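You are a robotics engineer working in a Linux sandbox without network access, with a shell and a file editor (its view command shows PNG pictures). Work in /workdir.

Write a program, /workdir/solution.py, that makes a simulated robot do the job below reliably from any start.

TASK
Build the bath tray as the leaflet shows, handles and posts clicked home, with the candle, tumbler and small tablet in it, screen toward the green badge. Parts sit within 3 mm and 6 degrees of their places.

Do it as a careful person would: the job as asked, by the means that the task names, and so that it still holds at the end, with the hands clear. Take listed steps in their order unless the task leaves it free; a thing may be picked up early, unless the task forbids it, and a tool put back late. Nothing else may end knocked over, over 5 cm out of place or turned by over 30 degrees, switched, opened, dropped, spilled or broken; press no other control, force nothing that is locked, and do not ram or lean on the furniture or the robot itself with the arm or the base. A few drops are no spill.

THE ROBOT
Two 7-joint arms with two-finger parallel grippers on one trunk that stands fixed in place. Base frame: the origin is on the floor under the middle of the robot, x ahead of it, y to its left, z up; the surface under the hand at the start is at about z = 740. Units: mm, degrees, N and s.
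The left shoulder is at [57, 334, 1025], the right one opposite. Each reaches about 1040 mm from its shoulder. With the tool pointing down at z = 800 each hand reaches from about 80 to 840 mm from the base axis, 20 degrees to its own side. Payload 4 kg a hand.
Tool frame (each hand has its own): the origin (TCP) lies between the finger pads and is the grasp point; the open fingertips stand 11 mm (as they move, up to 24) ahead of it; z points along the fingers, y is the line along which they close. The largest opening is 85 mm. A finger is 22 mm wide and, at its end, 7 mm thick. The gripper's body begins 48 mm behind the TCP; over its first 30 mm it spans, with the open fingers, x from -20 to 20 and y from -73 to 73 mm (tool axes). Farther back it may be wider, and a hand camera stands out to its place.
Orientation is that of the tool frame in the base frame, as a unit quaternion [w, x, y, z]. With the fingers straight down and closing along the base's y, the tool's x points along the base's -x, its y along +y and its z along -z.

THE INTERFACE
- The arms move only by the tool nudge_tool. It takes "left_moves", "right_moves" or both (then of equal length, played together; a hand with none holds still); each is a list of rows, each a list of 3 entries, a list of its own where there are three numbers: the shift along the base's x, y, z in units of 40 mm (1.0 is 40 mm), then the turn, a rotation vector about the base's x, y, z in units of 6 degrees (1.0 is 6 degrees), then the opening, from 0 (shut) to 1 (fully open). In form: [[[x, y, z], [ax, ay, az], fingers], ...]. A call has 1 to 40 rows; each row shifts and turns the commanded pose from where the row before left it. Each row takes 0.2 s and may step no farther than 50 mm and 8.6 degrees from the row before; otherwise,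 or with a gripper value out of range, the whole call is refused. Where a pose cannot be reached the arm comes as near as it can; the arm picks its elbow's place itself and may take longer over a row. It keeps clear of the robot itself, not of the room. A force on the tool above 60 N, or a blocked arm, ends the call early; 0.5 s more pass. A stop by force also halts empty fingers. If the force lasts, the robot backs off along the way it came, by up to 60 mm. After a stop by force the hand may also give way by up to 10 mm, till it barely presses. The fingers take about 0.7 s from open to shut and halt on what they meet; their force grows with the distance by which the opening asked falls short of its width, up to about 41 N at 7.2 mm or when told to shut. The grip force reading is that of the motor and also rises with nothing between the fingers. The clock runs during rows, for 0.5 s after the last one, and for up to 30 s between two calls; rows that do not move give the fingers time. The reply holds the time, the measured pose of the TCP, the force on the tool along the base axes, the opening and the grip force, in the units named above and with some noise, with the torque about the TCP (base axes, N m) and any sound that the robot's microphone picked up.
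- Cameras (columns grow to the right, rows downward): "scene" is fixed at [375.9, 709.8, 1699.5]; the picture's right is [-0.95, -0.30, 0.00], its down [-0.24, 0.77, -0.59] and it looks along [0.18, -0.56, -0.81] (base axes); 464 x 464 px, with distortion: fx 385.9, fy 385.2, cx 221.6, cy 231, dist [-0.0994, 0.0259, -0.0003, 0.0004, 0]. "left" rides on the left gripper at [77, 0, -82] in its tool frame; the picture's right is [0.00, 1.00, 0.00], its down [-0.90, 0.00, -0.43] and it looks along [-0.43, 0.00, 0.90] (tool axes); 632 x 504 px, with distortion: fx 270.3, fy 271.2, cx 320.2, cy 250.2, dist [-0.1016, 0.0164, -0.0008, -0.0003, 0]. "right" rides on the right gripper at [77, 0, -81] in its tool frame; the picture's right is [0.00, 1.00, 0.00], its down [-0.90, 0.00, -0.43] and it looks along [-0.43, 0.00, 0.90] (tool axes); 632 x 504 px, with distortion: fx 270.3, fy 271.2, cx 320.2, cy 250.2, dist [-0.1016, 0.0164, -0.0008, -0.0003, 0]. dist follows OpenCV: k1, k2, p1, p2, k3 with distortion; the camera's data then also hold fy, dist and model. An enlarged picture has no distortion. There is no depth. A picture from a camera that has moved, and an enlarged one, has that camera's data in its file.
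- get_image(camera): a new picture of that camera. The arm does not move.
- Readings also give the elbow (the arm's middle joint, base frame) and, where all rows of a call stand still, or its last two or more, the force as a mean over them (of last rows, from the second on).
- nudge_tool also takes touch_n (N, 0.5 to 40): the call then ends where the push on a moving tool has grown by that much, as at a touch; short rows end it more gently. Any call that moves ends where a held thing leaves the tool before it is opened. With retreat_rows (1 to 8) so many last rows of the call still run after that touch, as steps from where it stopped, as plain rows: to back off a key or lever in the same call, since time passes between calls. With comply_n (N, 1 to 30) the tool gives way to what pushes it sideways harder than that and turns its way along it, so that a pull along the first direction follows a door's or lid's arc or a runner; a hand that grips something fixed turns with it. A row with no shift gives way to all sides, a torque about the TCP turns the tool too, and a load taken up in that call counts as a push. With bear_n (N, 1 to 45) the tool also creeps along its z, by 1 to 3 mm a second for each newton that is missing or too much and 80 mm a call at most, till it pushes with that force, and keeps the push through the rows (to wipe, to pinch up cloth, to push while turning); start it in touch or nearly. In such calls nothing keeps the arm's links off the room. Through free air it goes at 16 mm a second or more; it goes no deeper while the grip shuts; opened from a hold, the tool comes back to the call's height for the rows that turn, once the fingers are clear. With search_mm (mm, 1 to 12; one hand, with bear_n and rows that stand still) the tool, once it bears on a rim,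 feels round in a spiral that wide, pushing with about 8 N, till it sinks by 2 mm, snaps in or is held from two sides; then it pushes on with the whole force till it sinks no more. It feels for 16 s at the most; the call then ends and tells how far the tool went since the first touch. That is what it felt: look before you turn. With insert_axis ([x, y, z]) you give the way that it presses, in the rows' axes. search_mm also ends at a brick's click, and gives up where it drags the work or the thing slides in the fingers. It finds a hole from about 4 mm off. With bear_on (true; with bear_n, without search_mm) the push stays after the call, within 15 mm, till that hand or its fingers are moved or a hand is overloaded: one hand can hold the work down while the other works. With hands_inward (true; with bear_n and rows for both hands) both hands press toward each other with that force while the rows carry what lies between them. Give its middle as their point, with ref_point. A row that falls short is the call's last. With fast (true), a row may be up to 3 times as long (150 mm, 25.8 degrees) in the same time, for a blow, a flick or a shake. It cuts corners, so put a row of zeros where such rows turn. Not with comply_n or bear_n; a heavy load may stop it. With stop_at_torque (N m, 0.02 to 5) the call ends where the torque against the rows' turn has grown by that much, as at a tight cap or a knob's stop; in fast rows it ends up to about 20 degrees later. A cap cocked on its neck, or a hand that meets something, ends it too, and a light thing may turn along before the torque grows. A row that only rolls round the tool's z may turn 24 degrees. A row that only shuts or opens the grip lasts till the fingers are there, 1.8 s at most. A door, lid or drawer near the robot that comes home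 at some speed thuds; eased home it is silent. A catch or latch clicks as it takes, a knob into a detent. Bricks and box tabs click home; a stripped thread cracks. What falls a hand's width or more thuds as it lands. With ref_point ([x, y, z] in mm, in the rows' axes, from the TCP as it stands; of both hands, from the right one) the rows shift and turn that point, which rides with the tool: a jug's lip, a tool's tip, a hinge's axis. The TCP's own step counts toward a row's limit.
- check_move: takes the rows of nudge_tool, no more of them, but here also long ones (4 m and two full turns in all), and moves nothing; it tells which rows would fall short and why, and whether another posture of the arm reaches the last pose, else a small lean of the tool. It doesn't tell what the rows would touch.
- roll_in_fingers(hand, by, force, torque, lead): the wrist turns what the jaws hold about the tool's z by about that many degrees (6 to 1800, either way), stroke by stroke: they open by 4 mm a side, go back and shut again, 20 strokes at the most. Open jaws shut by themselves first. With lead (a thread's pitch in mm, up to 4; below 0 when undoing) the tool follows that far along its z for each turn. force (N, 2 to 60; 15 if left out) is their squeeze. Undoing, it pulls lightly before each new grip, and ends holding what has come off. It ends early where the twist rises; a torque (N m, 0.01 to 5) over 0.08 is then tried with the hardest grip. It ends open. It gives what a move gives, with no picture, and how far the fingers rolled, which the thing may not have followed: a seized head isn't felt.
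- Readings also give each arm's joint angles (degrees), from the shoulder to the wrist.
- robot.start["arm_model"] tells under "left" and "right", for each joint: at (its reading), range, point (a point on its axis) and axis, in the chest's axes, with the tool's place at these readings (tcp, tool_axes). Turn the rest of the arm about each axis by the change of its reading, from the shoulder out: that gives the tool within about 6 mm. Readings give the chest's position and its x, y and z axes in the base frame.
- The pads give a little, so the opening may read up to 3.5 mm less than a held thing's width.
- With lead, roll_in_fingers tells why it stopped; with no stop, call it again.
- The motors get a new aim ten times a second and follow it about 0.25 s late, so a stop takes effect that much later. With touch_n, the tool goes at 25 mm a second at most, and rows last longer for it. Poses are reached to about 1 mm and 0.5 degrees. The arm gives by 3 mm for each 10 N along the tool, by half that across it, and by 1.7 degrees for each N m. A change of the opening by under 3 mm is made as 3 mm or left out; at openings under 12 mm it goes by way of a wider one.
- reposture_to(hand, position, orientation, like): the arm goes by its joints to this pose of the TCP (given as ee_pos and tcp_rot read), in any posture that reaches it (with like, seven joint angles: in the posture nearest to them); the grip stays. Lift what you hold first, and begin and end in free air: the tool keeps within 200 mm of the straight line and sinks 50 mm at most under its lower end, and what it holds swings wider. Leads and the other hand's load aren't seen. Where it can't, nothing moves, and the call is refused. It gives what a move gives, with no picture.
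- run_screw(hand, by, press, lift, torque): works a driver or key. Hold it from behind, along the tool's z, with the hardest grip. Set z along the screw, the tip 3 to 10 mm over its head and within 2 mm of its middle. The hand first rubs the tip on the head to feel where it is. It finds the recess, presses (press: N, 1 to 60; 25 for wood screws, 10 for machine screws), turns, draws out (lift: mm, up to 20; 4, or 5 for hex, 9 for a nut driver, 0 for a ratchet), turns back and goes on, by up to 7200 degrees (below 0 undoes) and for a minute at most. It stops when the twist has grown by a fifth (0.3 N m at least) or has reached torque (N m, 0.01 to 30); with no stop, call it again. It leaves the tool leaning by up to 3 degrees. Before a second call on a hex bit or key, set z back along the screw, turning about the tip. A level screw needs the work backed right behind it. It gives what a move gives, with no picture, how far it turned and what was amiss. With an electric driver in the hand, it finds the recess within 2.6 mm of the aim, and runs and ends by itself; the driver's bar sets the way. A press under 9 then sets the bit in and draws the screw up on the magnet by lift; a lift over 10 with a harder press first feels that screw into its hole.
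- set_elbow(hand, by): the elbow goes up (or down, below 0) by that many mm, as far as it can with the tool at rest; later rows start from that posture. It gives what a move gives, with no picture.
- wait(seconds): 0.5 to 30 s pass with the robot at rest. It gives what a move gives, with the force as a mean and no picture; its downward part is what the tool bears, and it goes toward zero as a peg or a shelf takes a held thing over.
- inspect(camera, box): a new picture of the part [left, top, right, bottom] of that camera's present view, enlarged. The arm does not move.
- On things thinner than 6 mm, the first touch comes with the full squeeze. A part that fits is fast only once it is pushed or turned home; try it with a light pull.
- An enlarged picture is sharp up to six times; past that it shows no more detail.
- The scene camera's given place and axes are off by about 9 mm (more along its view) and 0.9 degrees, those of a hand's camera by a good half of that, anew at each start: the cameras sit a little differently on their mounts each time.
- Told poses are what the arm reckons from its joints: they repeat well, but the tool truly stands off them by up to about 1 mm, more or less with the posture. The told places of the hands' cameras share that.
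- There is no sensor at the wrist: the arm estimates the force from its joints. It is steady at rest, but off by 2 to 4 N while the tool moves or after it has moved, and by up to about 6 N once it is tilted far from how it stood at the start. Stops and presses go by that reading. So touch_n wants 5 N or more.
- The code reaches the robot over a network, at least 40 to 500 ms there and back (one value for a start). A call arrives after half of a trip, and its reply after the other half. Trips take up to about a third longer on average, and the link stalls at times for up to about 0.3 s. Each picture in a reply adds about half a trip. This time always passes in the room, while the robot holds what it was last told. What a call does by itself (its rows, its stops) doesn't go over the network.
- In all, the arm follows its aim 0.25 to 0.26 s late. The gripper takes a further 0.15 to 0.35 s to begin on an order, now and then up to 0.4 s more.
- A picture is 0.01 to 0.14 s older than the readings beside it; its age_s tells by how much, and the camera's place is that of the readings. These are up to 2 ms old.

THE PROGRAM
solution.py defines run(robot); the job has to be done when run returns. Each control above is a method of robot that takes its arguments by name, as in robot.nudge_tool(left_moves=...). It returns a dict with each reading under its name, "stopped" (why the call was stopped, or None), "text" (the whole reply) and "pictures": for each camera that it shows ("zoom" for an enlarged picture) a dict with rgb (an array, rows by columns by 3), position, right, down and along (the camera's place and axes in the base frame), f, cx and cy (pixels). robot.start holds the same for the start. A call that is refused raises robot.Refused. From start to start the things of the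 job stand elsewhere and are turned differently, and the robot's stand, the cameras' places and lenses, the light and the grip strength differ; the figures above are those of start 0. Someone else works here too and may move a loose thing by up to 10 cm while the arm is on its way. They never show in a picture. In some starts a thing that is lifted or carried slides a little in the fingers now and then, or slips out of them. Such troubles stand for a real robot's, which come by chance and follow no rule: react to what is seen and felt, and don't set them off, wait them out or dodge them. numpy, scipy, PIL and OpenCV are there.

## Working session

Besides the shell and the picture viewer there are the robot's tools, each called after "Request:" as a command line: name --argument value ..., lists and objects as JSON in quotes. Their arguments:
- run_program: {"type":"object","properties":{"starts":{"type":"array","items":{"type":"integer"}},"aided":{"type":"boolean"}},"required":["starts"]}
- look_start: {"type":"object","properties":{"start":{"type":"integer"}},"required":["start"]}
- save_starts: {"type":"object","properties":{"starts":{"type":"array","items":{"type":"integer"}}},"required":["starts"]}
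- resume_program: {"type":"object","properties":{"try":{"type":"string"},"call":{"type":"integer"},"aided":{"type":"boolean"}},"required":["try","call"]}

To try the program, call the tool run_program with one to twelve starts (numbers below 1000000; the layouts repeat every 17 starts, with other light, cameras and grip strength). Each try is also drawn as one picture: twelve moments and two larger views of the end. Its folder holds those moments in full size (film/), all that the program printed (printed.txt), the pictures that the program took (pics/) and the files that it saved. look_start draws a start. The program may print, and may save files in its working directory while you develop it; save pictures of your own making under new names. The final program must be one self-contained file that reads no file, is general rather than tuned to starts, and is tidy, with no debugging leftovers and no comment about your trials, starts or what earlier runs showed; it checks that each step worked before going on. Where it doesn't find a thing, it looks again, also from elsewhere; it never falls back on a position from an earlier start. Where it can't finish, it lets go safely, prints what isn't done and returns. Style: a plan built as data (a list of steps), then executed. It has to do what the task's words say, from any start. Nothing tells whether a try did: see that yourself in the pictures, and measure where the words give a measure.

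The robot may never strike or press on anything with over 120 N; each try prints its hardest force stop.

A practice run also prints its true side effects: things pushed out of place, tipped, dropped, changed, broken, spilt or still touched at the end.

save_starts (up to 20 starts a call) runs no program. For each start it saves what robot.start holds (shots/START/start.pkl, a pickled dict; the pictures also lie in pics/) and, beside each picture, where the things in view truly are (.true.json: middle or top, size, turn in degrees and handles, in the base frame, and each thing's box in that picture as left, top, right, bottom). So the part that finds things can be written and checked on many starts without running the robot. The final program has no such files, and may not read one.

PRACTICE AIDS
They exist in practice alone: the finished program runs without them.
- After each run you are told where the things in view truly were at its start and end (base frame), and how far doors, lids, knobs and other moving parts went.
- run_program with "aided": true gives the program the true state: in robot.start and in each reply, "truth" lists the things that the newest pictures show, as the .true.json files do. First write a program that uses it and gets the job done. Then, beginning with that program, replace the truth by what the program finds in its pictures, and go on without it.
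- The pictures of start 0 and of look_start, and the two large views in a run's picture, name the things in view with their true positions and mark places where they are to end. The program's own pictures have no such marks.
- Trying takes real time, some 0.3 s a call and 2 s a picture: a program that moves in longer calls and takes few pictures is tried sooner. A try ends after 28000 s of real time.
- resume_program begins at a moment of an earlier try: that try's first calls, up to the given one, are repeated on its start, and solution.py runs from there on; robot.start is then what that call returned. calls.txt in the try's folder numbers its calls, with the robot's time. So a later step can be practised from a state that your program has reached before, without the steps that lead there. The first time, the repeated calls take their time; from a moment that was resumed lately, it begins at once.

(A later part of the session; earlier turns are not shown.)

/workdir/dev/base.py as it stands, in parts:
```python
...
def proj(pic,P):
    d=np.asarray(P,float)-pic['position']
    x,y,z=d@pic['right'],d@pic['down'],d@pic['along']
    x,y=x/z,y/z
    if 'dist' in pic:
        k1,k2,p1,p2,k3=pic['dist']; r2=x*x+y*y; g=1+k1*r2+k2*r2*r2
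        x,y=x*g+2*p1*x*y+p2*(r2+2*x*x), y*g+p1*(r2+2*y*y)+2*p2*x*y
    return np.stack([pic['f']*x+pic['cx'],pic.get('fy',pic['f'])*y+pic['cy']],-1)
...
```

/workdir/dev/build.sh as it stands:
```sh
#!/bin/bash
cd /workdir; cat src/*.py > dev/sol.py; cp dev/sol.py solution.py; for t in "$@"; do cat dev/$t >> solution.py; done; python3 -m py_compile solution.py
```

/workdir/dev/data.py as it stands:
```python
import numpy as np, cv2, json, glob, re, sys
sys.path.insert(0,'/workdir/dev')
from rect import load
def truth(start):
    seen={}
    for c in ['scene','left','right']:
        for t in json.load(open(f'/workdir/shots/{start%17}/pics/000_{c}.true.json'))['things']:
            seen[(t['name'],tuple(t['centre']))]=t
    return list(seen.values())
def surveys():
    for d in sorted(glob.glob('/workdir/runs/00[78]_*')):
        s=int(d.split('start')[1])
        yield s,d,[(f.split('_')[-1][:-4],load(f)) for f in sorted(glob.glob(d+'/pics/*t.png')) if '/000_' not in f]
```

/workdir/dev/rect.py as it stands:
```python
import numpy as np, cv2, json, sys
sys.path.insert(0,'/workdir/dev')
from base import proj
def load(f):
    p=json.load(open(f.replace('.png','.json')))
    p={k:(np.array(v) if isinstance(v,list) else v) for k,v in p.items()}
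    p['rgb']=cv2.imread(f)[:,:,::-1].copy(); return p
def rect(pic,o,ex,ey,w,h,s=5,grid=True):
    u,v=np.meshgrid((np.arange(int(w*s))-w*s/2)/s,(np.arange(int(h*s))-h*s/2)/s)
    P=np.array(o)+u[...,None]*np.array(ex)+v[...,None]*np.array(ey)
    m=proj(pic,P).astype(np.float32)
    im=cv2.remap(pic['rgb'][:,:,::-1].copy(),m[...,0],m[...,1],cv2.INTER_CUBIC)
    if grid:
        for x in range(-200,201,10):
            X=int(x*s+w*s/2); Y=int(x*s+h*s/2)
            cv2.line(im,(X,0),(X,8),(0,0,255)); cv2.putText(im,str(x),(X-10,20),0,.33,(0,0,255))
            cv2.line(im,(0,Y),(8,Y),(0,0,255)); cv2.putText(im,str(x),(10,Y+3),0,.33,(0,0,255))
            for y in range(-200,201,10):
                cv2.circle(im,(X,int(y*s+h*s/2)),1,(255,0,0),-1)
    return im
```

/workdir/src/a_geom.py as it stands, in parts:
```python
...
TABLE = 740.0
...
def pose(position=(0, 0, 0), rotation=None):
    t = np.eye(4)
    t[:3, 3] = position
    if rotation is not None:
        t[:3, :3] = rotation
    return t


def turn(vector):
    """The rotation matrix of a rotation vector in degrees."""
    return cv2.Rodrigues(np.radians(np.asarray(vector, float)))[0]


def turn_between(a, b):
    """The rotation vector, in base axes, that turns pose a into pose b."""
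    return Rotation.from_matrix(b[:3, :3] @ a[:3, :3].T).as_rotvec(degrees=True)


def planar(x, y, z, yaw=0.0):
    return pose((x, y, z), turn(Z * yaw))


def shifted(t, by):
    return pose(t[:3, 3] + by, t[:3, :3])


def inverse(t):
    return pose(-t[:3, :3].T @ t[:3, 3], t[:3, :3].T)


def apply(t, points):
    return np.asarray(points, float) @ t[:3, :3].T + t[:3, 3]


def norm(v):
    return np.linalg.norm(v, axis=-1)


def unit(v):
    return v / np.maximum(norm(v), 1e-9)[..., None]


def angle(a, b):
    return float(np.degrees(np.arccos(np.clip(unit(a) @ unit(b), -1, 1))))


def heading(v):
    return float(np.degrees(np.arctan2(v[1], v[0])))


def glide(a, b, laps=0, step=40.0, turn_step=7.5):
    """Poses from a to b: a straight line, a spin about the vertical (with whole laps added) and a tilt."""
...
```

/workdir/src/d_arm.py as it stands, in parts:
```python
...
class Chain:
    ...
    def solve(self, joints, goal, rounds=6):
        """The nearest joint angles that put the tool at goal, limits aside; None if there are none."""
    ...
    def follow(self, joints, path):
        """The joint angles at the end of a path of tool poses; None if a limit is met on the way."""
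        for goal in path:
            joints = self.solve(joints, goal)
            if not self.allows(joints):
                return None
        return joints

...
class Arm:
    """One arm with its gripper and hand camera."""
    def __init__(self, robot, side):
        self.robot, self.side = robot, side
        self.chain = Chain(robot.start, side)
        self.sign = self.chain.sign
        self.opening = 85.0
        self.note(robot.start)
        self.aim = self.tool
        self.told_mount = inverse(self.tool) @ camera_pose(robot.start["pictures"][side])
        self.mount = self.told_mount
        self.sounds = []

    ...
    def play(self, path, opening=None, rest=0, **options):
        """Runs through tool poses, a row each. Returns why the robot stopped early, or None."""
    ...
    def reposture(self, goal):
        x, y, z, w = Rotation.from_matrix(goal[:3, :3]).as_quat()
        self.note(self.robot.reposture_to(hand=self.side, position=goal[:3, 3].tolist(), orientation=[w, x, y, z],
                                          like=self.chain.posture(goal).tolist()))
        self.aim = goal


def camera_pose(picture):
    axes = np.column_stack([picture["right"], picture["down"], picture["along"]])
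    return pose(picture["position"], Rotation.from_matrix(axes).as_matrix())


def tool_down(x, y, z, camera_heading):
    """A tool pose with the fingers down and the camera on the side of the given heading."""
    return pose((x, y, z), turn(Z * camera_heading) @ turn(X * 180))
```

View /workdir/dev/m.png

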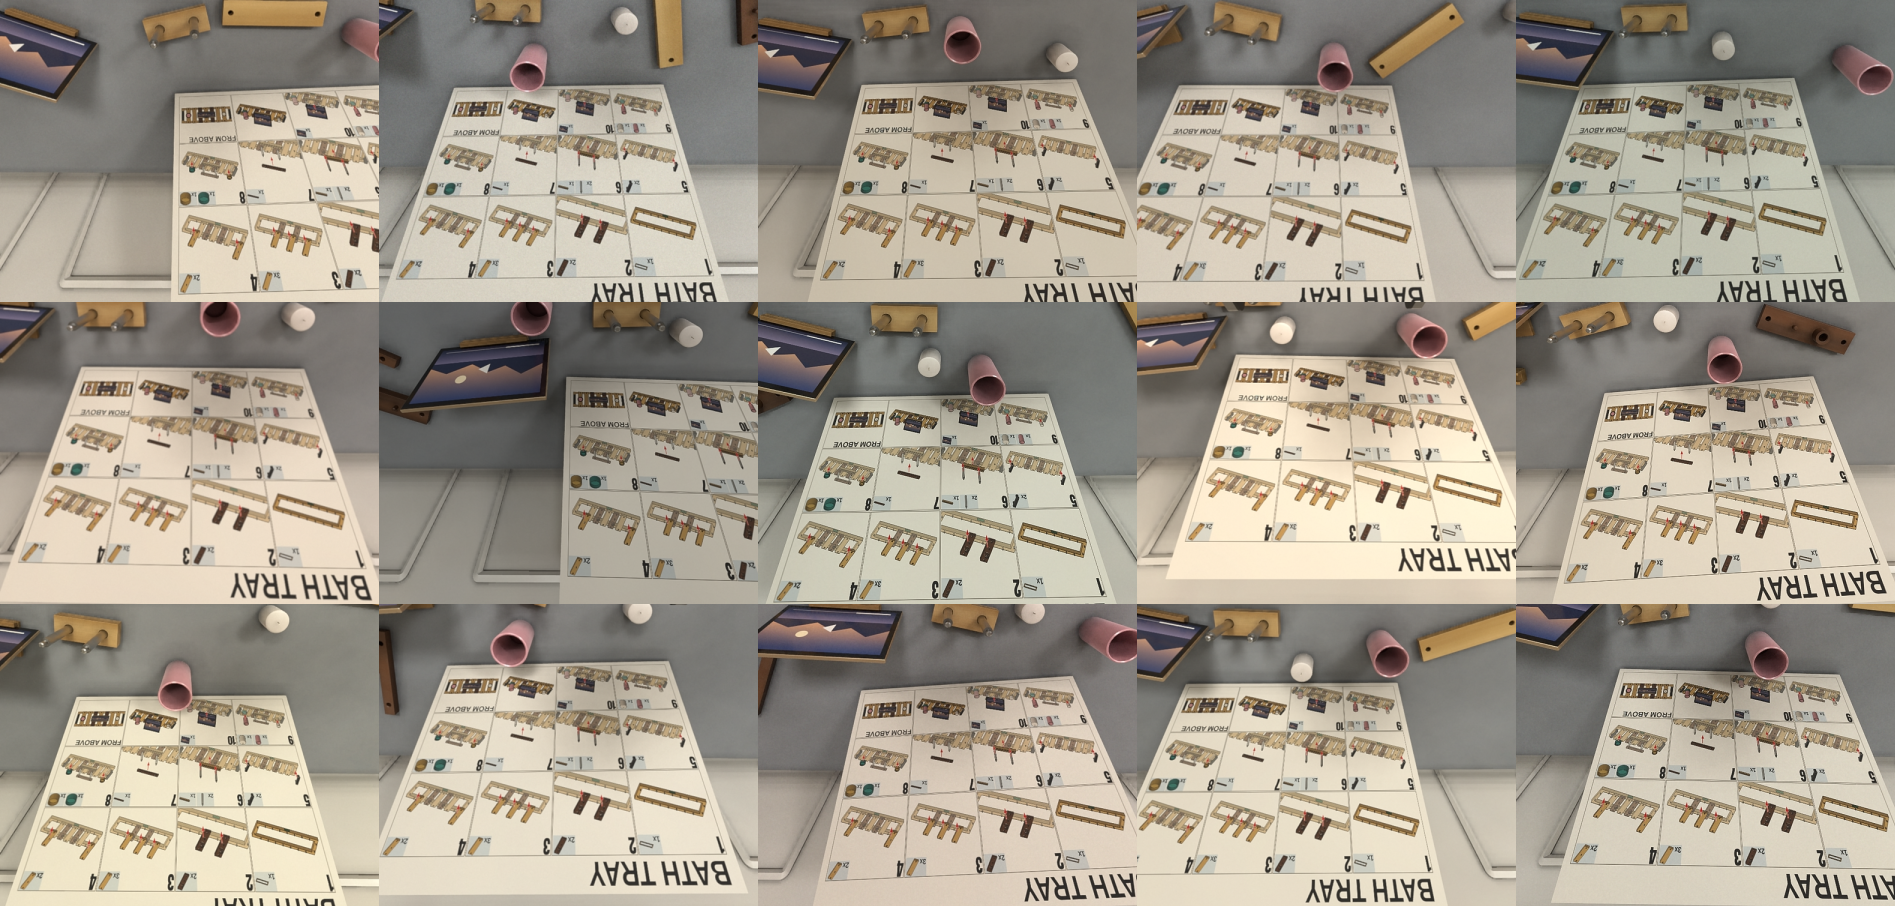

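```bash
cd /workdir; python3 - <<'E'
import sys; sys.path.insert(0,'/workdir/dev')
from data import *; from base import proj
S={}; refs={}
rng=np.random.default_rng(0)
for s,d,pics in surveys():
    T=truth(s); fr=[t for t in T if 'frame' in t['name']][0]
    for side,p in pics:
        im=np.log(cv2.GaussianBlur(p['rgb'].astype(np.float32),(0,0),0.8)+8)
        def samp(P):
            P=P[(P-p['position'])@p['along']>np.linalg.norm(P-p['position'],axis=1)*.5]
            u=np.round(proj(p,P)).astype(int); ok=(u[:,0]>0)&(u[:,0]<632)&(u[:,1]>0)&(u[:,1]<280)
            return im[u[ok,1],u[ok,0]]
        c=np.array(fr['centre'])
        tb=samp(np.c_[c[0]+rng.uniform(-190,280,3000),c[1]+rng.uniform(-600,600,3000),np.full(3000,740)])
        tb=tb[np.abs(tb[:,0]-tb[:,2])<.2]
        ref=np.median(tb,0); refs.setdefault((s,side),[]).append([ref.mean(),ref[0]-ref[1],ref[1]-ref[2]])
        S.setdefault('table',[]).append(tb[:150]-ref)
        for t in T:
            if 'frame' in t['name'] or 'tablet' in t['name']: continue
            a=np.radians(t['yaw']); R=np.array([[np.cos(a),-np.sin(a)],[np.sin(a),np.cos(a)]])
            P=np.c_[rng.uniform(-1,1,(12,2))*np.maximum(np.array(t['size'][:2])/2-14,1)@R.T+t['centre'][:2],np.full(12,t['centre'][2]+5)]
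            v=samp(P)-ref
            if 'handle' in t['name']: v=v[v.mean(1)<-.35]
            elif 'candle' not in t['name']: v=v[np.ptp(v,axis=1)>.15]
            S.setdefault(t['name'],[]).append(v)
for k,v in S.items():
    v=np.vstack(v); q=[3,15,50,85,97]
    print(f'{k:15s} l',np.percentile(v.mean(1),q).round(2),'rg',np.percentile(v[:,0]-v[:,1],q).round(2),'gb',np.percentile(v[:,1]-v[:,2],q).round(2),'hue',np.percentile(np.degrees(np.arctan2(v[:,1]-v[:,2],v[:,0]-v[:,1])),q).round())
for k,v in list(refs.items())[:12]: v=np.array(v); print(k,v.min(0).round(2),v.max(0).round(2))
E
```

```text
table           l [-0.7  -0.18 -0.    0.12  0.27] rg [-0.01 -0.01 -0.    0.01  0.06] gb [-0.02 -0.01 -0.    0.01  0.06] hue [-169. -132.   -7.  113.  168.]
peg slat        l [-0.35  0.06  0.2   0.33  0.42] rg [0.11 0.16 0.18 0.21 0.23] gb [0.25 0.27 0.34 0.4  0.45] hue [57. 59. 62. 64. 68.]
plain slat      l [-0.2   0.02  0.12  0.23  0.32] rg [0.11 0.17 0.21 0.23 0.24] gb [0.27 0.31 0.41 0.47 0.49] hue [58. 61. 64. 65. 69.]
socket slat     l [-1.91 -0.91 -0.55 -0.32 -0.15] rg [0.16 0.2  0.27 0.32 0.39] gb [0.09 0.13 0.21 0.26 0.32] hue [28. 32. 37. 41. 43.]
back bar        l [-1.24 -0.69 -0.55 -0.47 -0.4 ] rg [0.16 0.28 0.32 0.34 0.38] gb [0.13 0.23 0.28 0.31 0.33] hue [35. 39. 41. 43. 45.]
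grooved ledge   l [-1.01 -0.68 -0.22 -0.01  0.13] rg [0.17 0.2  0.23 0.26 0.29] gb [0.33 0.38 0.42 0.48 0.58] hue [57. 60. 62. 64. 65.]
votive dish     l [-1.03 -0.34  0.17  0.52  0.65] rg [-0.02  0.01  0.18  0.23  0.31] gb [0.19 0.3  0.55 0.61 0.84] hue [68. 70. 72. 88. 96.]
tumbler holder  l [-1.34 -0.56 -0.24 -0.13 -0.05] rg [-0.61 -0.48 -0.41 -0.36 -0.31] gb [0.02 0.03 0.03 0.04 0.08] hue [171. 174. 175. 176. 177.]
votive candle   l [0.2  0.42 0.49 0.54 0.59] rg [-0.01  0.01  0.04  0.05  0.06] gb [0.01 0.03 0.04 0.05 0.06] hue [ 36.  43.  49.  59. 113.]
tumbler         l [-1.77 -1.46 -0.07  0.19  0.29] rg [0.23 0.29 0.33 0.5  0.57] gb [-0.06 -0.04 -0.03 -0.    0.02] hue [-8. -7. -5. -0.  3.]
tray handle     l [-1.72 -1.45 -0.89 -0.49 -0.39] rg [-0.01  0.    0.01  0.04  0.07] gb [-0.01  0.    0.02  0.07  0.1 ] hue [-57.   9.  58.  84. 121.]
(3, 'left') [4.8  0.02 0.03] [4.93 0.02 0.04]
(3, 'right') [ 4.71 -0.04  0.  ] [ 4.9  -0.03  0.01]
(35, 'left') [ 4.85 -0.02 -0.01] [ 5.06 -0.01  0.  ]
(35, 'right') [4.83 0.01 0.03] [4.92 0.01 0.04]
(8, 'left') [4.85 0.02 0.04] [5.01 0.03 0.05]
(8, 'right') [4.97 0.05 0.11] [5.13 0.06 0.12]
(51, 'left') [4.86 0.   0.01] [5.13 0.01 0.02]
(51, 'right') [4.75 0.04 0.05] [4.89 0.05 0.06]
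(53, 'left') [ 4.85 -0.04  0.02] [ 4.97 -0.03  0.02]
(53, 'right') [ 4.82 -0.06 -0.01] [ 4.88 -0.05 -0.  ]
(55, 'left') [4.95 0.03 0.02] [5.05 0.04 0.04]
(55, 'right') [4.81 0.02 0.03] [4.89 0.03 0.03]
```

```bash
cd /workdir
cat > src/b_shapes.py <<'E'
# ---------------------------------------------------------------- shapes


@dataclass
class Solid:
    """A box, or a cylinder along its z (narrower by taper at its foot)."""
    pose: np.ndarray
    half: np.ndarray
    round: bool = False
    bevel: float = 0.0
    taper: float = 0.0
    colour: str = None

    def corners(self, grow=0.0):
        if not self.round:
            return apply(self.pose, np.array(list(product((-1, 1), repeat=3))) * (self.half + grow))
        rim = circle(16)
        return apply(self.pose, np.vstack([rim * (self.half[0] + grow - less) + Z * end * (self.half[2] + grow)
                                           for end, less in ((1, 0), (-1, self.taper))]))

    def edges(self, step):
        """Rows of point, tangent and the normals of the two faces that meet there."""
        rows = []
        if self.round:
            for end, less in ((1, 0), (-1, self.taper)):
                rows.append(ring_edges(Z * end * self.half[2], self.half[0] - less, end, 1, step))
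        else:
            for k, a, b in product(range(3), (-1, 1), (-1, 1)):
                along, first, second = np.roll(np.eye(3), -k, axis=0) * [[1], [a], [b]]
                reach = self.half[k] - self.bevel - 1
                at = np.linspace(-reach, reach, max(3, int(2 * reach / step)))[:, None] * along
                at += (first + second) * self.half
                rows.append(np.stack(np.broadcast_arrays(at, along, first, second), axis=1))
        rows = np.concatenate(rows) @ self.pose[:3, :3].T
        rows[:, 0] += self.pose[:3, 3]
        return rows


def circle(n):
    a = np.arange(n) * 2 * np.pi / n
    return np.column_stack([np.cos(a), np.sin(a), np.zeros(n)])


def ring_edges(centre, radius, facing, outward, step):
    rim = circle(max(16, int(2 * np.pi * radius / step)))
    return np.stack(np.broadcast_arrays(centre + rim * radius, np.cross(Z, rim), Z * facing, rim * outward), axis=1)


def box(length, width, foot, top, x=0.0, y=0.0, within=pose(), **more):
    return Solid(within @ pose((x, y, (foot + top) / 2)), np.array([length, width, top - foot]) / 2, **more)


def rod(diameter, foot, top, x=0.0, y=0.0, **more):
    return box(diameter, diameter, foot, top, x, y, round=True, **more)


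class Bodies:
    """Many solids in one frame, for distances and lines of sight."""

    def __init__(self, placed):
        placed = [(t @ s.pose, s) for t, solids in placed for s in solids]
        self.poses = np.array([t for t, _ in placed]).reshape(-1, 4, 4)
        self.half = np.array([s.half for _, s in placed]).reshape(-1, 3)
        self.round = np.array([s.round for _, s in placed], bool)

    def local(self, points, which):
        return (points - self.poses[which, None, :3, 3]) @ self.poses[which, :3, :3]

    def distance(self, points, limit=60.0):
        """Signed distance from each point to the nearest solid, up to the limit."""
        centres = self.poses[:, :3, 3]
        extent = (np.abs(self.poses[:, :3, :3]) @ self.half[..., None])[..., 0] + limit
        near = ((centres + extent > points.min(0)) & (centres - extent < points.max(0))).all(1)
        local, is_round = np.abs(self.local(points, near)), self.round[near]
        out = local - self.half[near, None]
        out[is_round, :, 0] = norm(local[is_round, :, :2]) - self.half[near][is_round, :1]
        out[is_round, :, 1] = -1e3
        return (norm(np.maximum(out, 0)) + np.minimum(out.max(2), 0)).min(0, initial=limit)

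    def hide(self, points, eye, grow=0.0):
        """Which points cannot be seen from the eye."""
        if not len(points):
            return np.zeros(0, bool)
        centres = self.poses[:, :3, 3]
        extent = (np.abs(self.poses[:, :3, :3]) @ self.half[..., None])[..., 0] + grow
        near = ((centres + extent > np.minimum(points.min(0), eye))
                & (centres - extent < np.maximum(points.max(0), eye))).all(1)
        start, half, is_round = self.local(points, near), self.half[near, None] + grow, self.round[near]
        way = self.local(eye[None], near) - start + 1e-9
        first, last = (-np.sign(way) * half - start) / way, (np.sign(way) * half - start) / way
        s, w = start[is_round, :, :2], way[is_round, :, :2]
        a, b = (w * w).sum(2), (s * w).sum(2)
        square = b * b - a * ((s * s).sum(2) - half[is_round, :, 0] ** 2)
        root = np.sign(square) * np.sqrt(np.abs(square))
        first[is_round, :, 0], last[is_round, :, 0] = (-b - root) / a, (-b + root) / a
        return (np.maximum(first.max(2), 0) < np.minimum(last.min(2), 1)).any(0)


class Shape:
    """A kind of thing: its solids, the rims of its holes (x, y, z, diameter, facing) and its colour.

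    The origin is the middle of its underside. It looks the same after a turn by 360 / fold about z.
    """

    def __init__(self, name, colour, solids, holes=(), fold=2, step=4.0):
        self.name, self.colour, self.solids, self.fold = name, colour, solids, fold
        self.bodies = Bodies([(pose(), solids)])
        self.cores = Bodies([(pose(), [Solid(s.pose, s.half - max(s.bevel, s.taper), s.round) for s in solids])])
        rows, self.bevels, self.plain = [], [], []
        for solid in solids:
            edges = solid.edges(step)
            others = Bodies([(pose(), [s for s in solids if s is not solid])])
            rows.append(edges[others.distance(edges[:, 0]) > 0.3])
            self.bevels += [solid.bevel] * len(rows[-1])
            self.plain += [solid.colour is None] * len(rows[-1])
        for x, y, z, diameter, facing in holes:
            rows.append(ring_edges((x, y, z), diameter / 2, facing, 1, step))
            rows[-1][:, 3] = rows[-1][:, 2]
            self.bevels += [0.0] * len(rows[-1])
            self.plain += [False] * len(rows[-1])
        self.edges, self.bevels, self.plain = np.concatenate(rows), np.array(self.bevels), np.array(self.plain)
        self.corners = np.vstack([s.corners() for s in solids])
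        self.middle = (self.corners.min(0) + self.corners.max(0)) / 2
        self.radius = norm(self.corners - self.middle).max()
        self.points = np.vstack([self.edges[::2, 0]] + [
            np.linspace(*s.corners().reshape(2, -1, 3)[:, ::2], int(s.half[2] / 5) + 2).reshape(-1, 3)
            for s in solids if s.round])

    def seen_edges(self, eye):
        """Points and tangents of the edges that face the eye, their outward side, and which are outline."""
        at, along, first, second = self.edges.transpose(1, 0, 2)
        sight = unit(eye - at)
        faces = np.stack([(first * sight).sum(1), (second * sight).sum(1)]) > 0
        outline = faces[0] != faces[1]
        out = unit(np.cross(along, sight))
        out *= np.where((out * (first + second)).sum(1) < 0, -1, 1)[:, None]
        at = at + self.bevels[:, None] * (np.where(outline[:, None], out, unit(first + second)) - first - second)
        keep = outline | (faces[0] & (self.bevels < 2))
        found = [(at[keep], out[keep], (outline & self.plain)[keep])]
        for s in self.solids:
            local = apply(inverse(s.pose), eye)
            if s.round and norm(local[:2]) > s.half[0] + 0.1 * abs(local[2]):
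                spread = np.degrees(np.arccos(s.half[0] / norm(local[:2])))
                up = np.linspace(-1, 1, max(3, int(s.half[2] / 1.5)) + 2)[1:-1, None]
                for side in (-1, 1):
                    radial = turn(Z * (heading(local) + side * spread)) @ X
                    line = apply(s.pose, radial * (s.half[0] - s.taper * (1 - up) / 2) + Z * up * s.half[2])
                    found.append((line, np.tile(s.pose[:3, :3] @ radial, (len(up), 1)),
                                  np.full(len(up), s.colour is None)))
        at, out, outline = (np.concatenate(column) for column in zip(*found))
        keep = ~self.cores.hide(at, eye, -0.3)
        return at[keep], out[keep], outline[keep]

    def resting(self, rotation, level=TABLE):
        """Its pose with that rotation, its middle over the origin and its lowest point at the level."""
        middle = rotation @ self.middle
        return pose((-middle[0], -middle[1], level - (self.corners @ rotation[2]).min()), rotation)


def through_holes(spacing, top):
    return [(x, 0, z, 9.6, facing) for x in (-spacing, spacing) for z, facing in ((0, -1), (top, 1))]


PITCH = 66.0        # from slat to slat
RAIL_TOP = 28.0
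DECK = RAIL_TOP + 14.0
SLAT = box(176, 44, 0, 14)

FRAME = Shape("frame", "wood",
              [box(22, 550, 0, RAIL_TOP, x=x, bevel=1) for x in (-75, 75)]
              + [box(128, 26, 0, RAIL_TOP, y=y, bevel=1) for y in (-262, 262)]
              + [rod(7, RAIL_TOP, 37, x, PITCH * k, colour="peg") for x in (-75, 75) for k in range(-3, 4)]
              + [rod(7, RAIL_TOP, 38, x, y, colour="steel") for x in (-42, 42) for y in (-262, 262)], step=6)
PLAIN_SLAT = Shape("plain slat", "wood", [SLAT], through_holes(75, 14))
PEG_SLAT = Shape("peg slat", "wood", [SLAT, rod(7.6, 14, 22, colour="black")], through_holes(75, 14))
SOCKET_SLAT = Shape("socket slat", "walnut", [SLAT, rod(26, 14, 30, x=25, colour="peg"),
                                              rod(7, 14, 22, x=-25, colour="peg")],
                    through_holes(75, 14) + [(25, 0, 30, 16.5, 1)], fold=1)
LEDGE = Shape("grooved ledge", "wood", [box(180, 26, 0, 10)] + [box(180, 6, 10, 20, y=y) for y in (-10, 10)],
              through_holes(PITCH, 10))
BAR = Shape("back bar", "walnut", [box(180, 20, 0, 14)], through_holes(PITCH, 14))
HANDLE = Shape("handle", "black", [box(112, 22, 21, 33, bevel=3.5)] + [rod(21.6, 0, 21, x=x) for x in (-42, 42)],
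               step=3)
POST = Shape("post", "steel", [rod(14, 0, 90), rod(7, 90, 100)], fold=0)
DISH = Shape("votive dish", "brass", [rod(48, 0, 25)], [(0, 0, 25, 41, 1)], fold=0)
HOLDER = Shape("tumbler holder", "teal", [rod(59, 0, 27)], [(0, 0, 27, 53, 1)], fold=0)
CANDLE = Shape("candle", "white", [rod(38, 0, 40, bevel=1.5)], fold=0, step=3)
TUMBLER = Shape("tumbler", "pink", [rod(54.5, 0, 88, taper=2.5)], [(0, 0, 88, 49, 1)], fold=0)
TABLET = Shape("tablet", "screen", [box(200, 7, 0, 135)], fold=1)
BLOCK = Shape("post block", "wood", [box(90, 40, 0, 22, bevel=1)])


def fingertip(width):
    """How far the fingertips stand ahead of the TCP at an opening."""
    return np.sqrt(57.5 ** 2 - (width / 2 - 5.5) ** 2) - 33.0


def hand_solids(width):
    """The fingers and their links, then the gripper's body, in the tool frame."""
    def link(side, a, b, broad, thick):
        a, b = np.array([0, side * a[0], a[1]]), np.array([0, side * b[0], b[1]])
        along = unit(b - a)
        return box(broad, thick, 0, norm(b - a), within=pose(a, np.column_stack([X, np.cross(along, X), along])))

    half, tip = width / 2, fingertip(width)
    elbow = (55 + width / 12, -72 - width / 4)
    solids = []
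    for side in (-1, 1):
        solids += [link(side, (half + 3.75, tip), (half + 3.75, tip - 38), 22, 7.5),
                   link(side, (half + 5, tip - 12), (half + 12, tip - 45), 15, 9),
                   link(side, (half + 2, tip - 49), (half + 31, tip - 58), 28, 14),
                   link(side, (half + 9, tip - 46), (13, -84), 39, 12),
                   link(side, (half + 25.5, tip - 57), elbow, 28, 13)]
    return solids + [box(40, 130, -100, -78), rod(78, -150, -70)]


E
cat > src/c_vision.py <<'E'
# ---------------------------------------------------------------- seeing


@dataclass(eq=False)
class Thing:
    shape: Shape
    pose: np.ndarray

    @property
    def middle(self):
        return apply(self.pose, self.shape.middle)


def bodies_of(things):
    return Bodies([(t.pose, t.shape.solids) for t in things])


def ramp(value, low, high):
    return np.clip((value - low) / (high - low), 0, 1)


def camera_pose(picture):
    axes = np.column_stack([picture["right"], picture["down"], picture["along"]])
    return pose(picture["position"], Rotation.from_matrix(axes).as_matrix())


class Camera:
    """A hand camera: its place on the tool, as told and as measured, and the tint that it gives to the table."""

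    def __init__(self, picture, tool):
        self.told = inverse(tool) @ camera_pose(picture)
        self.mount = self.told
        self.size = picture["rgb"].shape[1::-1]
        self.matrix = self.matrix_of(picture)
        self.distortion = np.asarray(picture.get("dist", np.zeros(5)), float)
        tint = -np.diff(np.log(cv2.blur(picture["rgb"][:self.size[1] // 2].astype(np.float32), (5, 5)) + 8), axis=2)
        counts, a, b = np.histogram2d(*tint.reshape(-1, 2).T, bins=50, range=[(-0.2, 0.2)] * 2)
        i, j = np.unravel_index(cv2.blur(counts, (3, 3)).argmax(), counts.shape)
        self.tint = np.array([a[i], b[j]], np.float32) + 0.004

    @staticmethod
    def matrix_of(picture):
        return np.array([[picture["f"], 0, picture["cx"]], [0, picture.get("fy", picture["f"]), picture["cy"]], [0, 0, 1]])


class View:
    """A hand camera's picture, free of distortion, with the gripper masked out."""

    def __init__(self, picture, camera, width):
        self.camera = camera
        self.tool = camera_pose(picture) @ inverse(camera.told)
        self.rgb = picture["rgb"].astype(np.float32)
        self.matrix = camera.matrix_of(picture)
        self.free = np.pad(np.ones(np.array(self.rgb.shape[:2]) - 4, np.uint8), 2)
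        if "dist" in picture:
            margin = 40
            straight = self.matrix + margin * np.outer(X + Y, Z)
            maps = cv2.initUndistortRectifyMap(self.matrix, np.asarray(picture["dist"], float), None, straight,
                                               tuple(n + 2 * margin for n in camera.size), cv2.CV_32FC1)
            self.rgb = cv2.remap(self.rgb, *maps, cv2.INTER_CUBIC, borderMode=cv2.BORDER_REPLICATE).clip(0, 255)
            self.free, self.matrix = cv2.remap(self.free, *maps, cv2.INTER_NEAREST), straight
        self.rgb = cv2.GaussianBlur(self.rgb, (0, 0), 0.6)
        self.free[self.cover([(self.tool, hand_solids(width))], 1.5 if camera.mount is not camera.told else 6) > 0] = 0
        self.colours = {}

    @property
    def eye(self):
        return self.tool @ self.camera.mount

    def project(self, points):
        """Pixel places and depths."""
        local = apply(inverse(self.eye), points)
        depth = np.maximum(local[..., 2:], 1.0)
        return local[..., :2] / depth * self.matrix.diagonal()[:2] + self.matrix[:2, 2], depth[..., 0]

    @staticmethod
    def sample(image, pixels, way=cv2.INTER_LINEAR):
        grid = pixels.clip(-9, 9000).astype(np.float32).reshape(len(pixels), -1, 2)
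        return cv2.remap(image, grid, None, way).reshape(pixels.shape[:-1] + image.shape[2:])

    def shows(self, points):
        if not len(points):
            return np.zeros(0, bool)
        return self.sample(self.free, self.project(points)[0], cv2.INTER_NEAREST) > 0

    def cover(self, placed, grow=0.0):
        """A mask of the pixels that solids take up."""
        mask = np.zeros(self.rgb.shape[:2], np.uint8)
        for t, solids in placed:
            for solid in solids:
                pixels, depth = self.project(apply(t, solid.corners(grow)))
                if depth.max() > 1:
                    cv2.fillConvexPoly(mask, cv2.convexHull(pixels.clip(-3e4, 3e4).round().astype(np.int32)), 1)
        return mask

    def colour(self, name):
        """For each pixel, how well it goes with a material, from 0 to 1."""
        if not self.colours:
            logs = np.log(self.rgb + 8)
            red, yellow = np.moveaxis(-np.diff(logs, axis=2) - self.camera.tint, 2, 0)
            hue, vivid, light = np.degrees(np.arctan2(yellow, red)), np.hypot(red, yellow), logs.mean(2)
            grey = (vivid < 0.035) & (self.free > 0) & (light > 4.3)
            light = light - (np.median(light[grey]) if grey.mean() > 0.03 else 4.9)

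            def tinted(low, high, least=0.12):
                return ramp(hue, low - 3, low + 3) * ramp(hue, high + 3, high - 3) * ramp(vivid, least, least + 0.08)

            self.colours = {
                "wood": tinted(51, 80), "walnut": tinted(18, 50, 0.08), "brass": tinted(64, 105), "pink": tinted(-22, 12),
                "teal": ramp(-red, 0.1, 0.2) * ramp(yellow, 0.25, 0.15), "green": ramp(-red, 0.1, 0.2) * ramp(yellow, 0.15, 0.25),
                "screen": tinted(-150, -35, 0.08), "black": ramp(light, -0.25, -0.55) * ramp(vivid, 0.2, 0.12),
                "white": ramp(light, 0.15, 0.35) * ramp(vivid, 0.18, 0.12), "steel": ramp(vivid, 0.3, 0.15),
                "table": ramp(vivid, 0.06, 0.03) * ramp(light, -0.7, -0.5)}
        return self.colours[name]


def match_edges(view, thing, screens, reach):
    """Looks for a thing's edges within reach (mm) of where its pose puts them.

    Gives for each edge point its place, the direction across the edge, how far off the edge was found,
    how clear it was, and the size of a pixel there.
    """
    eye = view.eye[:3, 3]
    at, out, outline = thing.shape.seen_edges(apply(inverse(thing.pose), eye))
    at, out = apply(thing.pose, at), out @ thing.pose[:3, :3].T
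    keep = view.shows(at + 1.5 * out) & view.shows(at - 1.5 * out) & (outline | (reach < 4))
    keep[keep] = ~screens.hide(at[keep] + 2 * unit(eye - at[keep]), eye, 0.5)
    if keep.sum() < 3:
        return None
    at, out, outline = at[keep], out[keep], outline[keep]
    along = unit(np.cross(out, eye - at))
    pixel = 0.1 / norm(view.project(at + 0.1 * out)[0] - view.project(at)[0])
    span = np.maximum(reach, 2.5 * pixel)
    step = np.maximum(span / 10, 0.5 * pixel)
    offsets = np.arange(-15, 16) * step[:, None]
    lines = at[:, None] + offsets[..., None] * out[:, None]
    pixels = view.project(lines)[0]
    profile = sum(view.sample(view.rgb, view.project(lines + (side * pixel[:, None] * along)[:, None])[0])
                  for side in (-1.5, 0, 1.5)) / 3
    slope = norm(np.roll(profile, -1, 1) - np.roll(profile, 1, 1))
    free = view.sample(view.free, pixels, cv2.INTER_NEAREST)
    peak = (slope >= np.roll(slope, 1, 1)) & (slope > np.roll(slope, -1, 1)) & (np.abs(offsets) <= span[:, None] + 1e-6)
    contrast = slope * np.clip(1.5 * pixel / step, 1, 3)[:, None] / (profile.mean(2) + 30)
    clear = peak * np.roll(free, 2, 1) * np.roll(free, -2, 1) * contrast ** 2 / (contrast ** 2 + 0.15 ** 2)
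    if thing.shape.colour not in ("steel", "screen"):
        own = view.sample(view.colour(thing.shape.colour), pixels)
        inner, outer = (sum(np.roll(own, side * k, 1) for k in (2, 3, 4)) / 3 for side in (1, -1))
        clear *= np.where(outline[:, None], (0.25 + 0.75 * inner) * (1 - 0.55 * outer), 0.7)
    best = (clear * (1 + 0.2 * np.sqrt(contrast)) * np.exp(-0.5 * (offsets / span[:, None]) ** 2)).argmax(1).clip(1, 29)
    row = np.arange(len(at))
    before, here, after = (slope[row, best + k] for k in (-1, 0, 1))
    fine = np.clip(0.5 * (after - before) / np.maximum(2 * here - before - after, 1e-6), -0.5, 0.5)
    return at, out, offsets[row, best] + fine * step, clear[row, best], pixel


def robust_step(rows, off, clear, pixel, reach, stiffness, pull):
    """Least squares that gives less and less heed to edges that disagree. Gives the step and its information."""
    step = np.zeros(rows.shape[1])
    for share in (1.0, 0.7, 0.5, 0.35, 0.25, 0.2):
        scale = np.maximum(share * reach, 0.6 * pixel)
        weight = clear / (1 + ((off - rows @ step) / scale) ** 2) ** 2 / (0.5 ** 2 + pixel ** 2 + (0.15 * reach) ** 2)
        information = rows.T @ (rows * weight[:, None]) + np.diag(stiffness)
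        step = np.linalg.solve(information, rows.T @ (weight * off) + stiffness * pull)
    return step, information


def nudged(t, pivot, step):
    """Pose t shifted and turned by six numbers given in the axes of the pivot."""
    return pivot @ pose(step[:3], turn(step[3:])) @ inverse(pivot) @ t


def motion_rows(at, out, pivot):
    axes = pivot[:3, :3]
    return np.hstack([out @ axes, np.radians(np.cross(at - pivot[:3, 3], out) @ axes)])


FLAT = (20, 20, 0.01, 0.01, 0.01, 10)     # how far a fit may shift and turn a thing that lies on a level top


@dataclass
class Fit:
    pose: np.ndarray
    support: float = 0.0      # the share of the edges in view that were found in their place
    count: int = 0            # edge points in view
    doubt: float = 99.0       # how ill the pictures fix its middle, mm


def fit(views, thing, screens, reaches=(10, 5, 2.5, 1.2), freedom=FLAT, pivot=None):
    """Moves a thing's model till its edges lie on those of the pictures."""
    pivot = pose(thing.middle) if pivot is None else pivot
    total, stiffness = np.zeros(6), 1 / np.square(freedom)
    trial = Thing(thing.shape, thing.pose)
    views = [v for v in views if v.shows(apply(thing.pose, thing.shape.points[::3])).any()]
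    for reach in reaches:
        found = [m for m in (match_edges(v, trial, screens, reach) for v in views) if m]
        if not found:
            return Fit(thing.pose)
        at, out, off, clear, pixel = (np.concatenate(column) for column in zip(*found))
        rows = motion_rows(at, out, shifted(pivot, pivot[:3, :3] @ total[:3]))
        step, information = robust_step(rows, off, clear, pixel, reach, stiffness, -total)
        total += step
        trial.pose = nudged(thing.pose, pivot, total)
    agree = ramp(clear, 0.03, 0.2) * (np.abs(off - rows @ step) < np.maximum(0.6, 0.9 * pixel))
    return Fit(trial.pose, agree.mean(), len(at), np.sqrt(np.linalg.eigvalsh(np.linalg.inv(information)[:3, :3]).max()))


def calibrate(camera, views, things):
    """Finds the camera's true place on the tool from views of things that lie flat on the table."""
    stiffness = 1 / np.square(np.r_[6, 6, 6, 0.7, 0.7, 0.7, np.tile(FLAT, len(things))])
    total = np.zeros(len(stiffness))
    for reach in (16, 12, 8, 5, 3, 2, 1.5):
        rows, found = [], []
        for (k, thing), view in product(enumerate(things), views):
            match = match_edges(view, thing, bodies_of(t for t in things if t is not thing), reach)
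            if match:
                block = np.zeros((len(match[0]), len(stiffness)))
                block[:, :6] = -motion_rows(*match[:2], view.eye)
                block[:, 6 * k + 6:6 * k + 12] = motion_rows(*match[:2], pose(thing.middle))
                rows.append(block)
                found.append(match[2:])
        step, _ = robust_step(np.vstack(rows), *(np.concatenate(c) for c in zip(*found)), reach, stiffness, -total)
        total += step
        camera.mount = camera.mount @ pose(step[:3], turn(step[3:6]))
        for thing, move in zip(things, step[6:].reshape(-1, 6)):
            thing.pose = nudged(thing.pose, pose(thing.middle), move)


CELL = 3.0
WORKTOP = ((240, 990), (-780, 840))


def propose(views, shape, rest, known, area=WORKTOP, count=3):
    """Poses at which a shape, resting in a given way, would fill patches of its colour that no known thing explains."""
    xs, ys = (np.arange(low, high, CELL) for low, high in area)
    ground = np.stack(np.meshgrid(xs, ys, [0.0], indexing="ij"), -1)[:, :, 0]
    heights = apply(rest, shape.corners)[:, 2]
    levels = heights.min() + np.ptp(heights) * np.array([0.2, 0.85] if np.ptp(heights) > 24 else [0.45])
    filled, seen = np.zeros((2, len(levels)) + ground.shape[:2], np.float32)
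    for view in views:
        unexplained = (view.free * (1 - view.cover([(t.pose, t.shape.solids) for t in known], 2))).astype(np.float32)
        for k, level in enumerate(levels):
            pixels = view.project(ground + Z * level)[0]
            weight = view.sample(unexplained, pixels) * unit(view.eye[:3, 3] - ground - Z * level)[..., 2] ** 4
            filled[k] += weight * view.sample(view.colour(shape.colour), pixels)
            seen[k] += weight
    maps = filled / (seen + 0.05)
    n = int(shape.radius / CELL) + 5
    patch = np.stack(np.meshgrid(*[np.arange(-n, n + 1) * CELL] * 2, [0.0], indexing="ij"), -1).reshape(-1, 3)
    stamps = []
    for level in levels:
        inside = shape.bodies.distance(apply(inverse(rest), patch + Z * level)).reshape(2 * n + 1, -1) <= 0
        away = cv2.distanceTransform((~inside).astype(np.uint8), cv2.DIST_L2, 5) * CELL
        stamps.append([inside, (away > 3.5) & (away < 11)])
    stamps = np.array(stamps, np.float32)
    stamps = stamps[:, 0] / stamps[:, 0].sum() - stamps[:, 1] / stamps[:, 1].sum()
    upright = abs(rest[2, 2]) > 0.99
    yaws = [0.0] if upright and not shape.fold else np.arange(0, 360 / (shape.fold if upright else 1), 400 / shape.radius)
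    best, best_yaw = np.full(ground.shape[:2], -1.0), np.zeros(ground.shape[:2])
    for yaw in yaws:
        spin = cv2.getRotationMatrix2D((n, n), yaw, 1)
        score = sum(cv2.filter2D(m, -1, cv2.warpAffine(s, spin, s.shape), borderType=cv2.BORDER_CONSTANT)
                    for m, s in zip(maps, stamps))
        best_yaw[score > best] = yaw
        best = np.maximum(best, score)
    proposals = []
    for _ in range(count):
        i, j = np.unravel_index(best.argmax(), best.shape)
        if best[i, j] > 0.15:
            proposals.append((best[i, j], planar(xs[i], ys[j], 0, best_yaw[i, j]) @ rest))
        best[norm(ground - ground[i, j]) < 36] = -1
    return proposals


E
python3 - <<'E'
import re
s=open('/workdir/src/d_arm.py').read()
s=s[:s.index('def camera_pose')]+s[s.index('def tool_down'):]
s=s.replace('''        self.told_mount = inverse(self.tool) @ camera_pose(robot.start["pictures"][side])
        self.mount = self.told_mount
''','''        self.camera = Camera(robot.start["pictures"][side], self.tool)
''')
open('/workdir/src/d_arm.py','w').write(s)
E
dev/build.sh
cat > dev/vz.py <<'E'
import sys; sys.path.insert(0,'/workdir/dev')
from data import *; from sol import *; from mont import mont
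import time
NOM=pose((77,0,-81),np.array([[0,1,0],[-0.9031,0,-0.4294],[-0.4294,0,0.9031]]).T); NOM[:3,:3]=Rotation.from_matrix(NOM[:3,:3]).as_matrix()
def cams(d):
    out={}
    for s in ('left','right'):
        p=load(f'{d}/pics/000_{s}.png'); out[s]=Camera(p,camera_pose(p)@inverse(NOM))
    return out
def draw(view,things,scale=1,hide=True,mask=True):
    im=cv2.resize(view.rgb[:,:,::-1].astype(np.uint8),None,fx=scale,fy=scale,interpolation=cv2.INTER_CUBIC)
    if mask:
        c,_=cv2.findContours(cv2.resize(view.free,None,fx=scale,fy=scale),cv2.RETR_LIST,cv2.CHAIN_APPROX_SIMPLE); cv2.drawContours(im,c,-1,(255,128,0),1)
    eye=view.eye[:3,3]
    for t in things:
        at,out,ol=t.shape.seen_edges(apply(inverse(t.pose),eye)); at=apply(t.pose,at)
        k=~bodies_of(o for o in things if o is not t).hide(at+2*unit(eye-at),eye,.5) if hide else np.ones(len(at),bool)
        for u,o in zip(view.project(at[k])[0],ol[k]):
            x,y=np.round((u+.5)*scale-.5).astype(int)
            if 0<=x<im.shape[1]-1 and 0<=y<im.shape[0]-1: im[y:y+2,x:x+2]=(0,0,255) if o else (0,255,0)
    return im
def desc(T): return f"{T[:3,3].round(1)} yaw {heading(T[:3,0]):.1f} tilt {angle(T[:3,2],Z):.1f}"
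E
cat > dev/t1.py <<'E'
from vz import *
for s,d,pics in surveys():
    t0=time.time()
    C=cams(d); V=[View(p,C[h],85) for h,p in pics]; T=truth(s)
    pr=propose(V,FRAME,FRAME.resting(np.eye(3)),[],count=2)
    fr=Thing(FRAME,pr[0][1]); t1=time.time()
    sl=propose(V,PLAIN_SLAT,PLAIN_SLAT.resting(np.eye(3)),[fr],count=8)
    print(s,[round(p[0],2) for p in pr],[round(p[0],2) for p in sl],[(t['centre'],t['yaw']) for t in T if 'frame' in t['name']])
    for h in C:
        th=[Thing(FRAME,fr.pose)]+[Thing(PLAIN_SLAT,p) for sc,p in sl[:5]]
        vs=[v for v in V if v.camera is C[h]]
        calibrate(C[h],vs,th); D=inverse(C[h].told)@C[h].mount
        f=fit(vs,th[0],bodies_of(th[1:]),reaches=(2,1.2),freedom=(9,9,9,.01,.01,9))
        print('   ',h,D[:3,3].round(1),turn_between(np.eye(4),D).round(2),desc(th[0].pose),round(f.pose[2,3],1),round(f.support,2),C[h].tint.round(2))
    print('   time',round(t1-t0,1),round(time.time()-t1,1))
    if s==51: break
E
cd dev; python3 t1.py
```

```text
3 [np.float64(0.27)] [np.float64(0.79), np.float64(0.72), np.float64(0.71), np.float64(0.59), np.float64(0.57), np.float64(0.52), np.float64(0.52), np.float64(0.51)] [([545.0, 100.0, 759.0], -90.0)]
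    left [-0.6  1.4  1.3] [-0.52  0.02 -0.42] [543.9 101.  740. ] yaw -180.0 tilt 0.0 740.0 0.74 [0.01 0.03]
    right [11.4 -1.4 -9.2] [0.37 0.5  0.14] [545.  100.2 740. ] yaw 179.9 tilt 0.0 740.0 0.74 [-0.04  0.  ]
   time 3.4 2.3
35 [np.float64(0.33), np.float64(0.21)] [np.float64(0.77), np.float64(0.75), np.float64(0.72), np.float64(0.72), np.float64(0.71), np.float64(0.7), np.float64(0.58), np.float64(0.57)] [([530.0, -60.0, 759.0], -91.0)]
    left [-0.8 -4.  -5.6] [-0.18  0.42  0.5 ] [529.8 -58.9 740. ] yaw -0.6 tilt 0.0 739.8 0.73 [-0.01  0.  ]
    right [-0.1  3.8  5.5] [-0.39 -0.03  0.28] [530.  -59.3 740. ] yaw -0.7 tilt 0.0 740.3 0.73 [0.01 0.04]
   time 3.3 2.6
8 [np.float64(0.35), np.float64(0.21)] [np.float64(0.74), np.float64(0.71), np.float64(0.66), np.float64(0.65), np.float64(0.6), np.float64(0.6), np.float64(0.59), np.float64(0.55)] [([569.0, 36.0, 759.0], -89.0)]
    left [3.9 0.  2.2] [ 0.36  0.3  -0.45] [568.8  36.3 740. ] yaw 0.5 tilt 0.0 740.0 0.73 [0.02 0.04]
    right [ 0.9 -4.3 -3.1] [0.1  0.11 0.11] [568.4  37.  740. ] yaw 0.7 tilt 0.0 739.9 0.68 [0.05 0.12]
   time 3.0 2.7
51 [np.float64(0.33), np.float64(0.19)] [np.float64(0.8), np.float64(0.73), np.float64(0.73), np.float64(0.63), np.float64(0.6), np.float64(0.6), np.float64(0.59), np.float64(0.58)] [([535.0, 12.0, 759.0], -91.0)]
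    left [-0.5 -2.1 -0.5] [-0.1  -0.31 -0.23] [535.6  11.6 740. ] yaw -0.7 tilt 0.0 740.0 0.71 [0.   0.01]
    right [5.9 7.1 0.3] [ 0.42  0.46 -0.32] [534.2  12.8 740. ] yaw -0.6 tilt 0.0 740.1 0.66 [0.04 0.04]
   time 3.0 2.4
```

```bash
cd /workdir
cat > dev/t_measure.py <<'E'
def run(robot):
    L,R=arms=[Arm(robot,s) for s in ('left','right')]
    F=open('o.txt','w')
    for a in arms: a.reposture(tool_down(480,a.sign*500,1040,0))
    def go(a,T):
        for laps in (0,1,-1):
            path=glide(a.aim,T,laps)
            if a.chain.follow(a.joints,path) is not None: return a.play(path,rest=1) is None
        print('no path',T[:3,3],file=F); return False
    def zoom(a,P,half,tag):
        loc=apply(inverse(a.tool@a.camera.mount),P)
        u=cv2.projectPoints(loc[None],np.zeros(3),np.zeros(3),a.camera.matrix,a.camera.distortion)[0].ravel()
        w=max(53,half*270/loc[2]); h=w*504/632
        robot.inspect(camera=a.side,box=[int(v) for v in (max(0,u[0]-w),max(0,u[1]-h),min(632,u[0]+w),min(504,u[1]+h))]); print(tag,a.side,file=F,flush=True)
    def look(a,P,half,head,pitch,tag,dist=300,off=35):
        Rm=tool_down(0,0,0,head)[:3,:3]@turn(-Y*pitch)
        ray=Rm@np.array([-np.sin(np.radians(off)),0,np.cos(np.radians(off))])
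        T=pose(np.array(P)-ray*dist-Rm@[77,0,-82],Rm)
        if T[2,3]<925: T[:3,3]-=ray*(925-T[2,3])/-ray[2]
        if go(a,T): zoom(a,np.array(P),half,tag)
    look(L,(694,487,763),40,170-90,25,'candle',off=25)
    look(L,(569,496,755),60,20,25,'socket',off=25)
    look(L,(482,459,755),50,20,25,'peg',off=25)
    look(L,(560,250,760),70,80,25,'frame',off=25)
    look(L,(781,167,784),70,100,25,'tumbler',off=25)
    look(L,(700,50,790),80,100,25,'posts',off=25)
    look(L,(700,50,790),80,60,0,'posts',off=5)
    look(L,(382,61,753),40,0,0,'dish',off=28)
    look(L,(380,-57,753),40,0,0,'holder',off=28)
    go(L,tool_down(520,120,1000,0))
    go(R,pose((560,-200,1080),tool_down(0,0,0,-90)[:3,:3]@turn(-Y*80)))
    zoom(R,np.array([560,120,1100]),190,'hand side')
    go(L,tool_down(540,120,1000,-90))
    zoom(R,np.array([540,120,1060]),130,'hand front 85')
    for w in (44,14):
        L.play([],opening=w,rest=4); zoom(R,np.array([540,120,1060]),130,f'hand front {L.width}')
    print(L.tool.round(2).tolist(),file=F)
    go(L,tool_down(480,500,1040,0))
    look(R,(602,-340,755),50,-80,25,'ledge',off=25)
    look(R,(728,-178,790),110,-76,20,'tablet side',off=25)
    look(R,(740,-178,790),120,-20,0,'tablet back',off=10)
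    look(R,(728,-178,790),120,-130,10,'tablet front',off=25)
    look(R,(700,50,790),80,150,25,'posts',off=25)
    go(R,tool_down(480,-500,1040,0))
E
dev/build.sh t_measure.py
```

```text
(no output)
```

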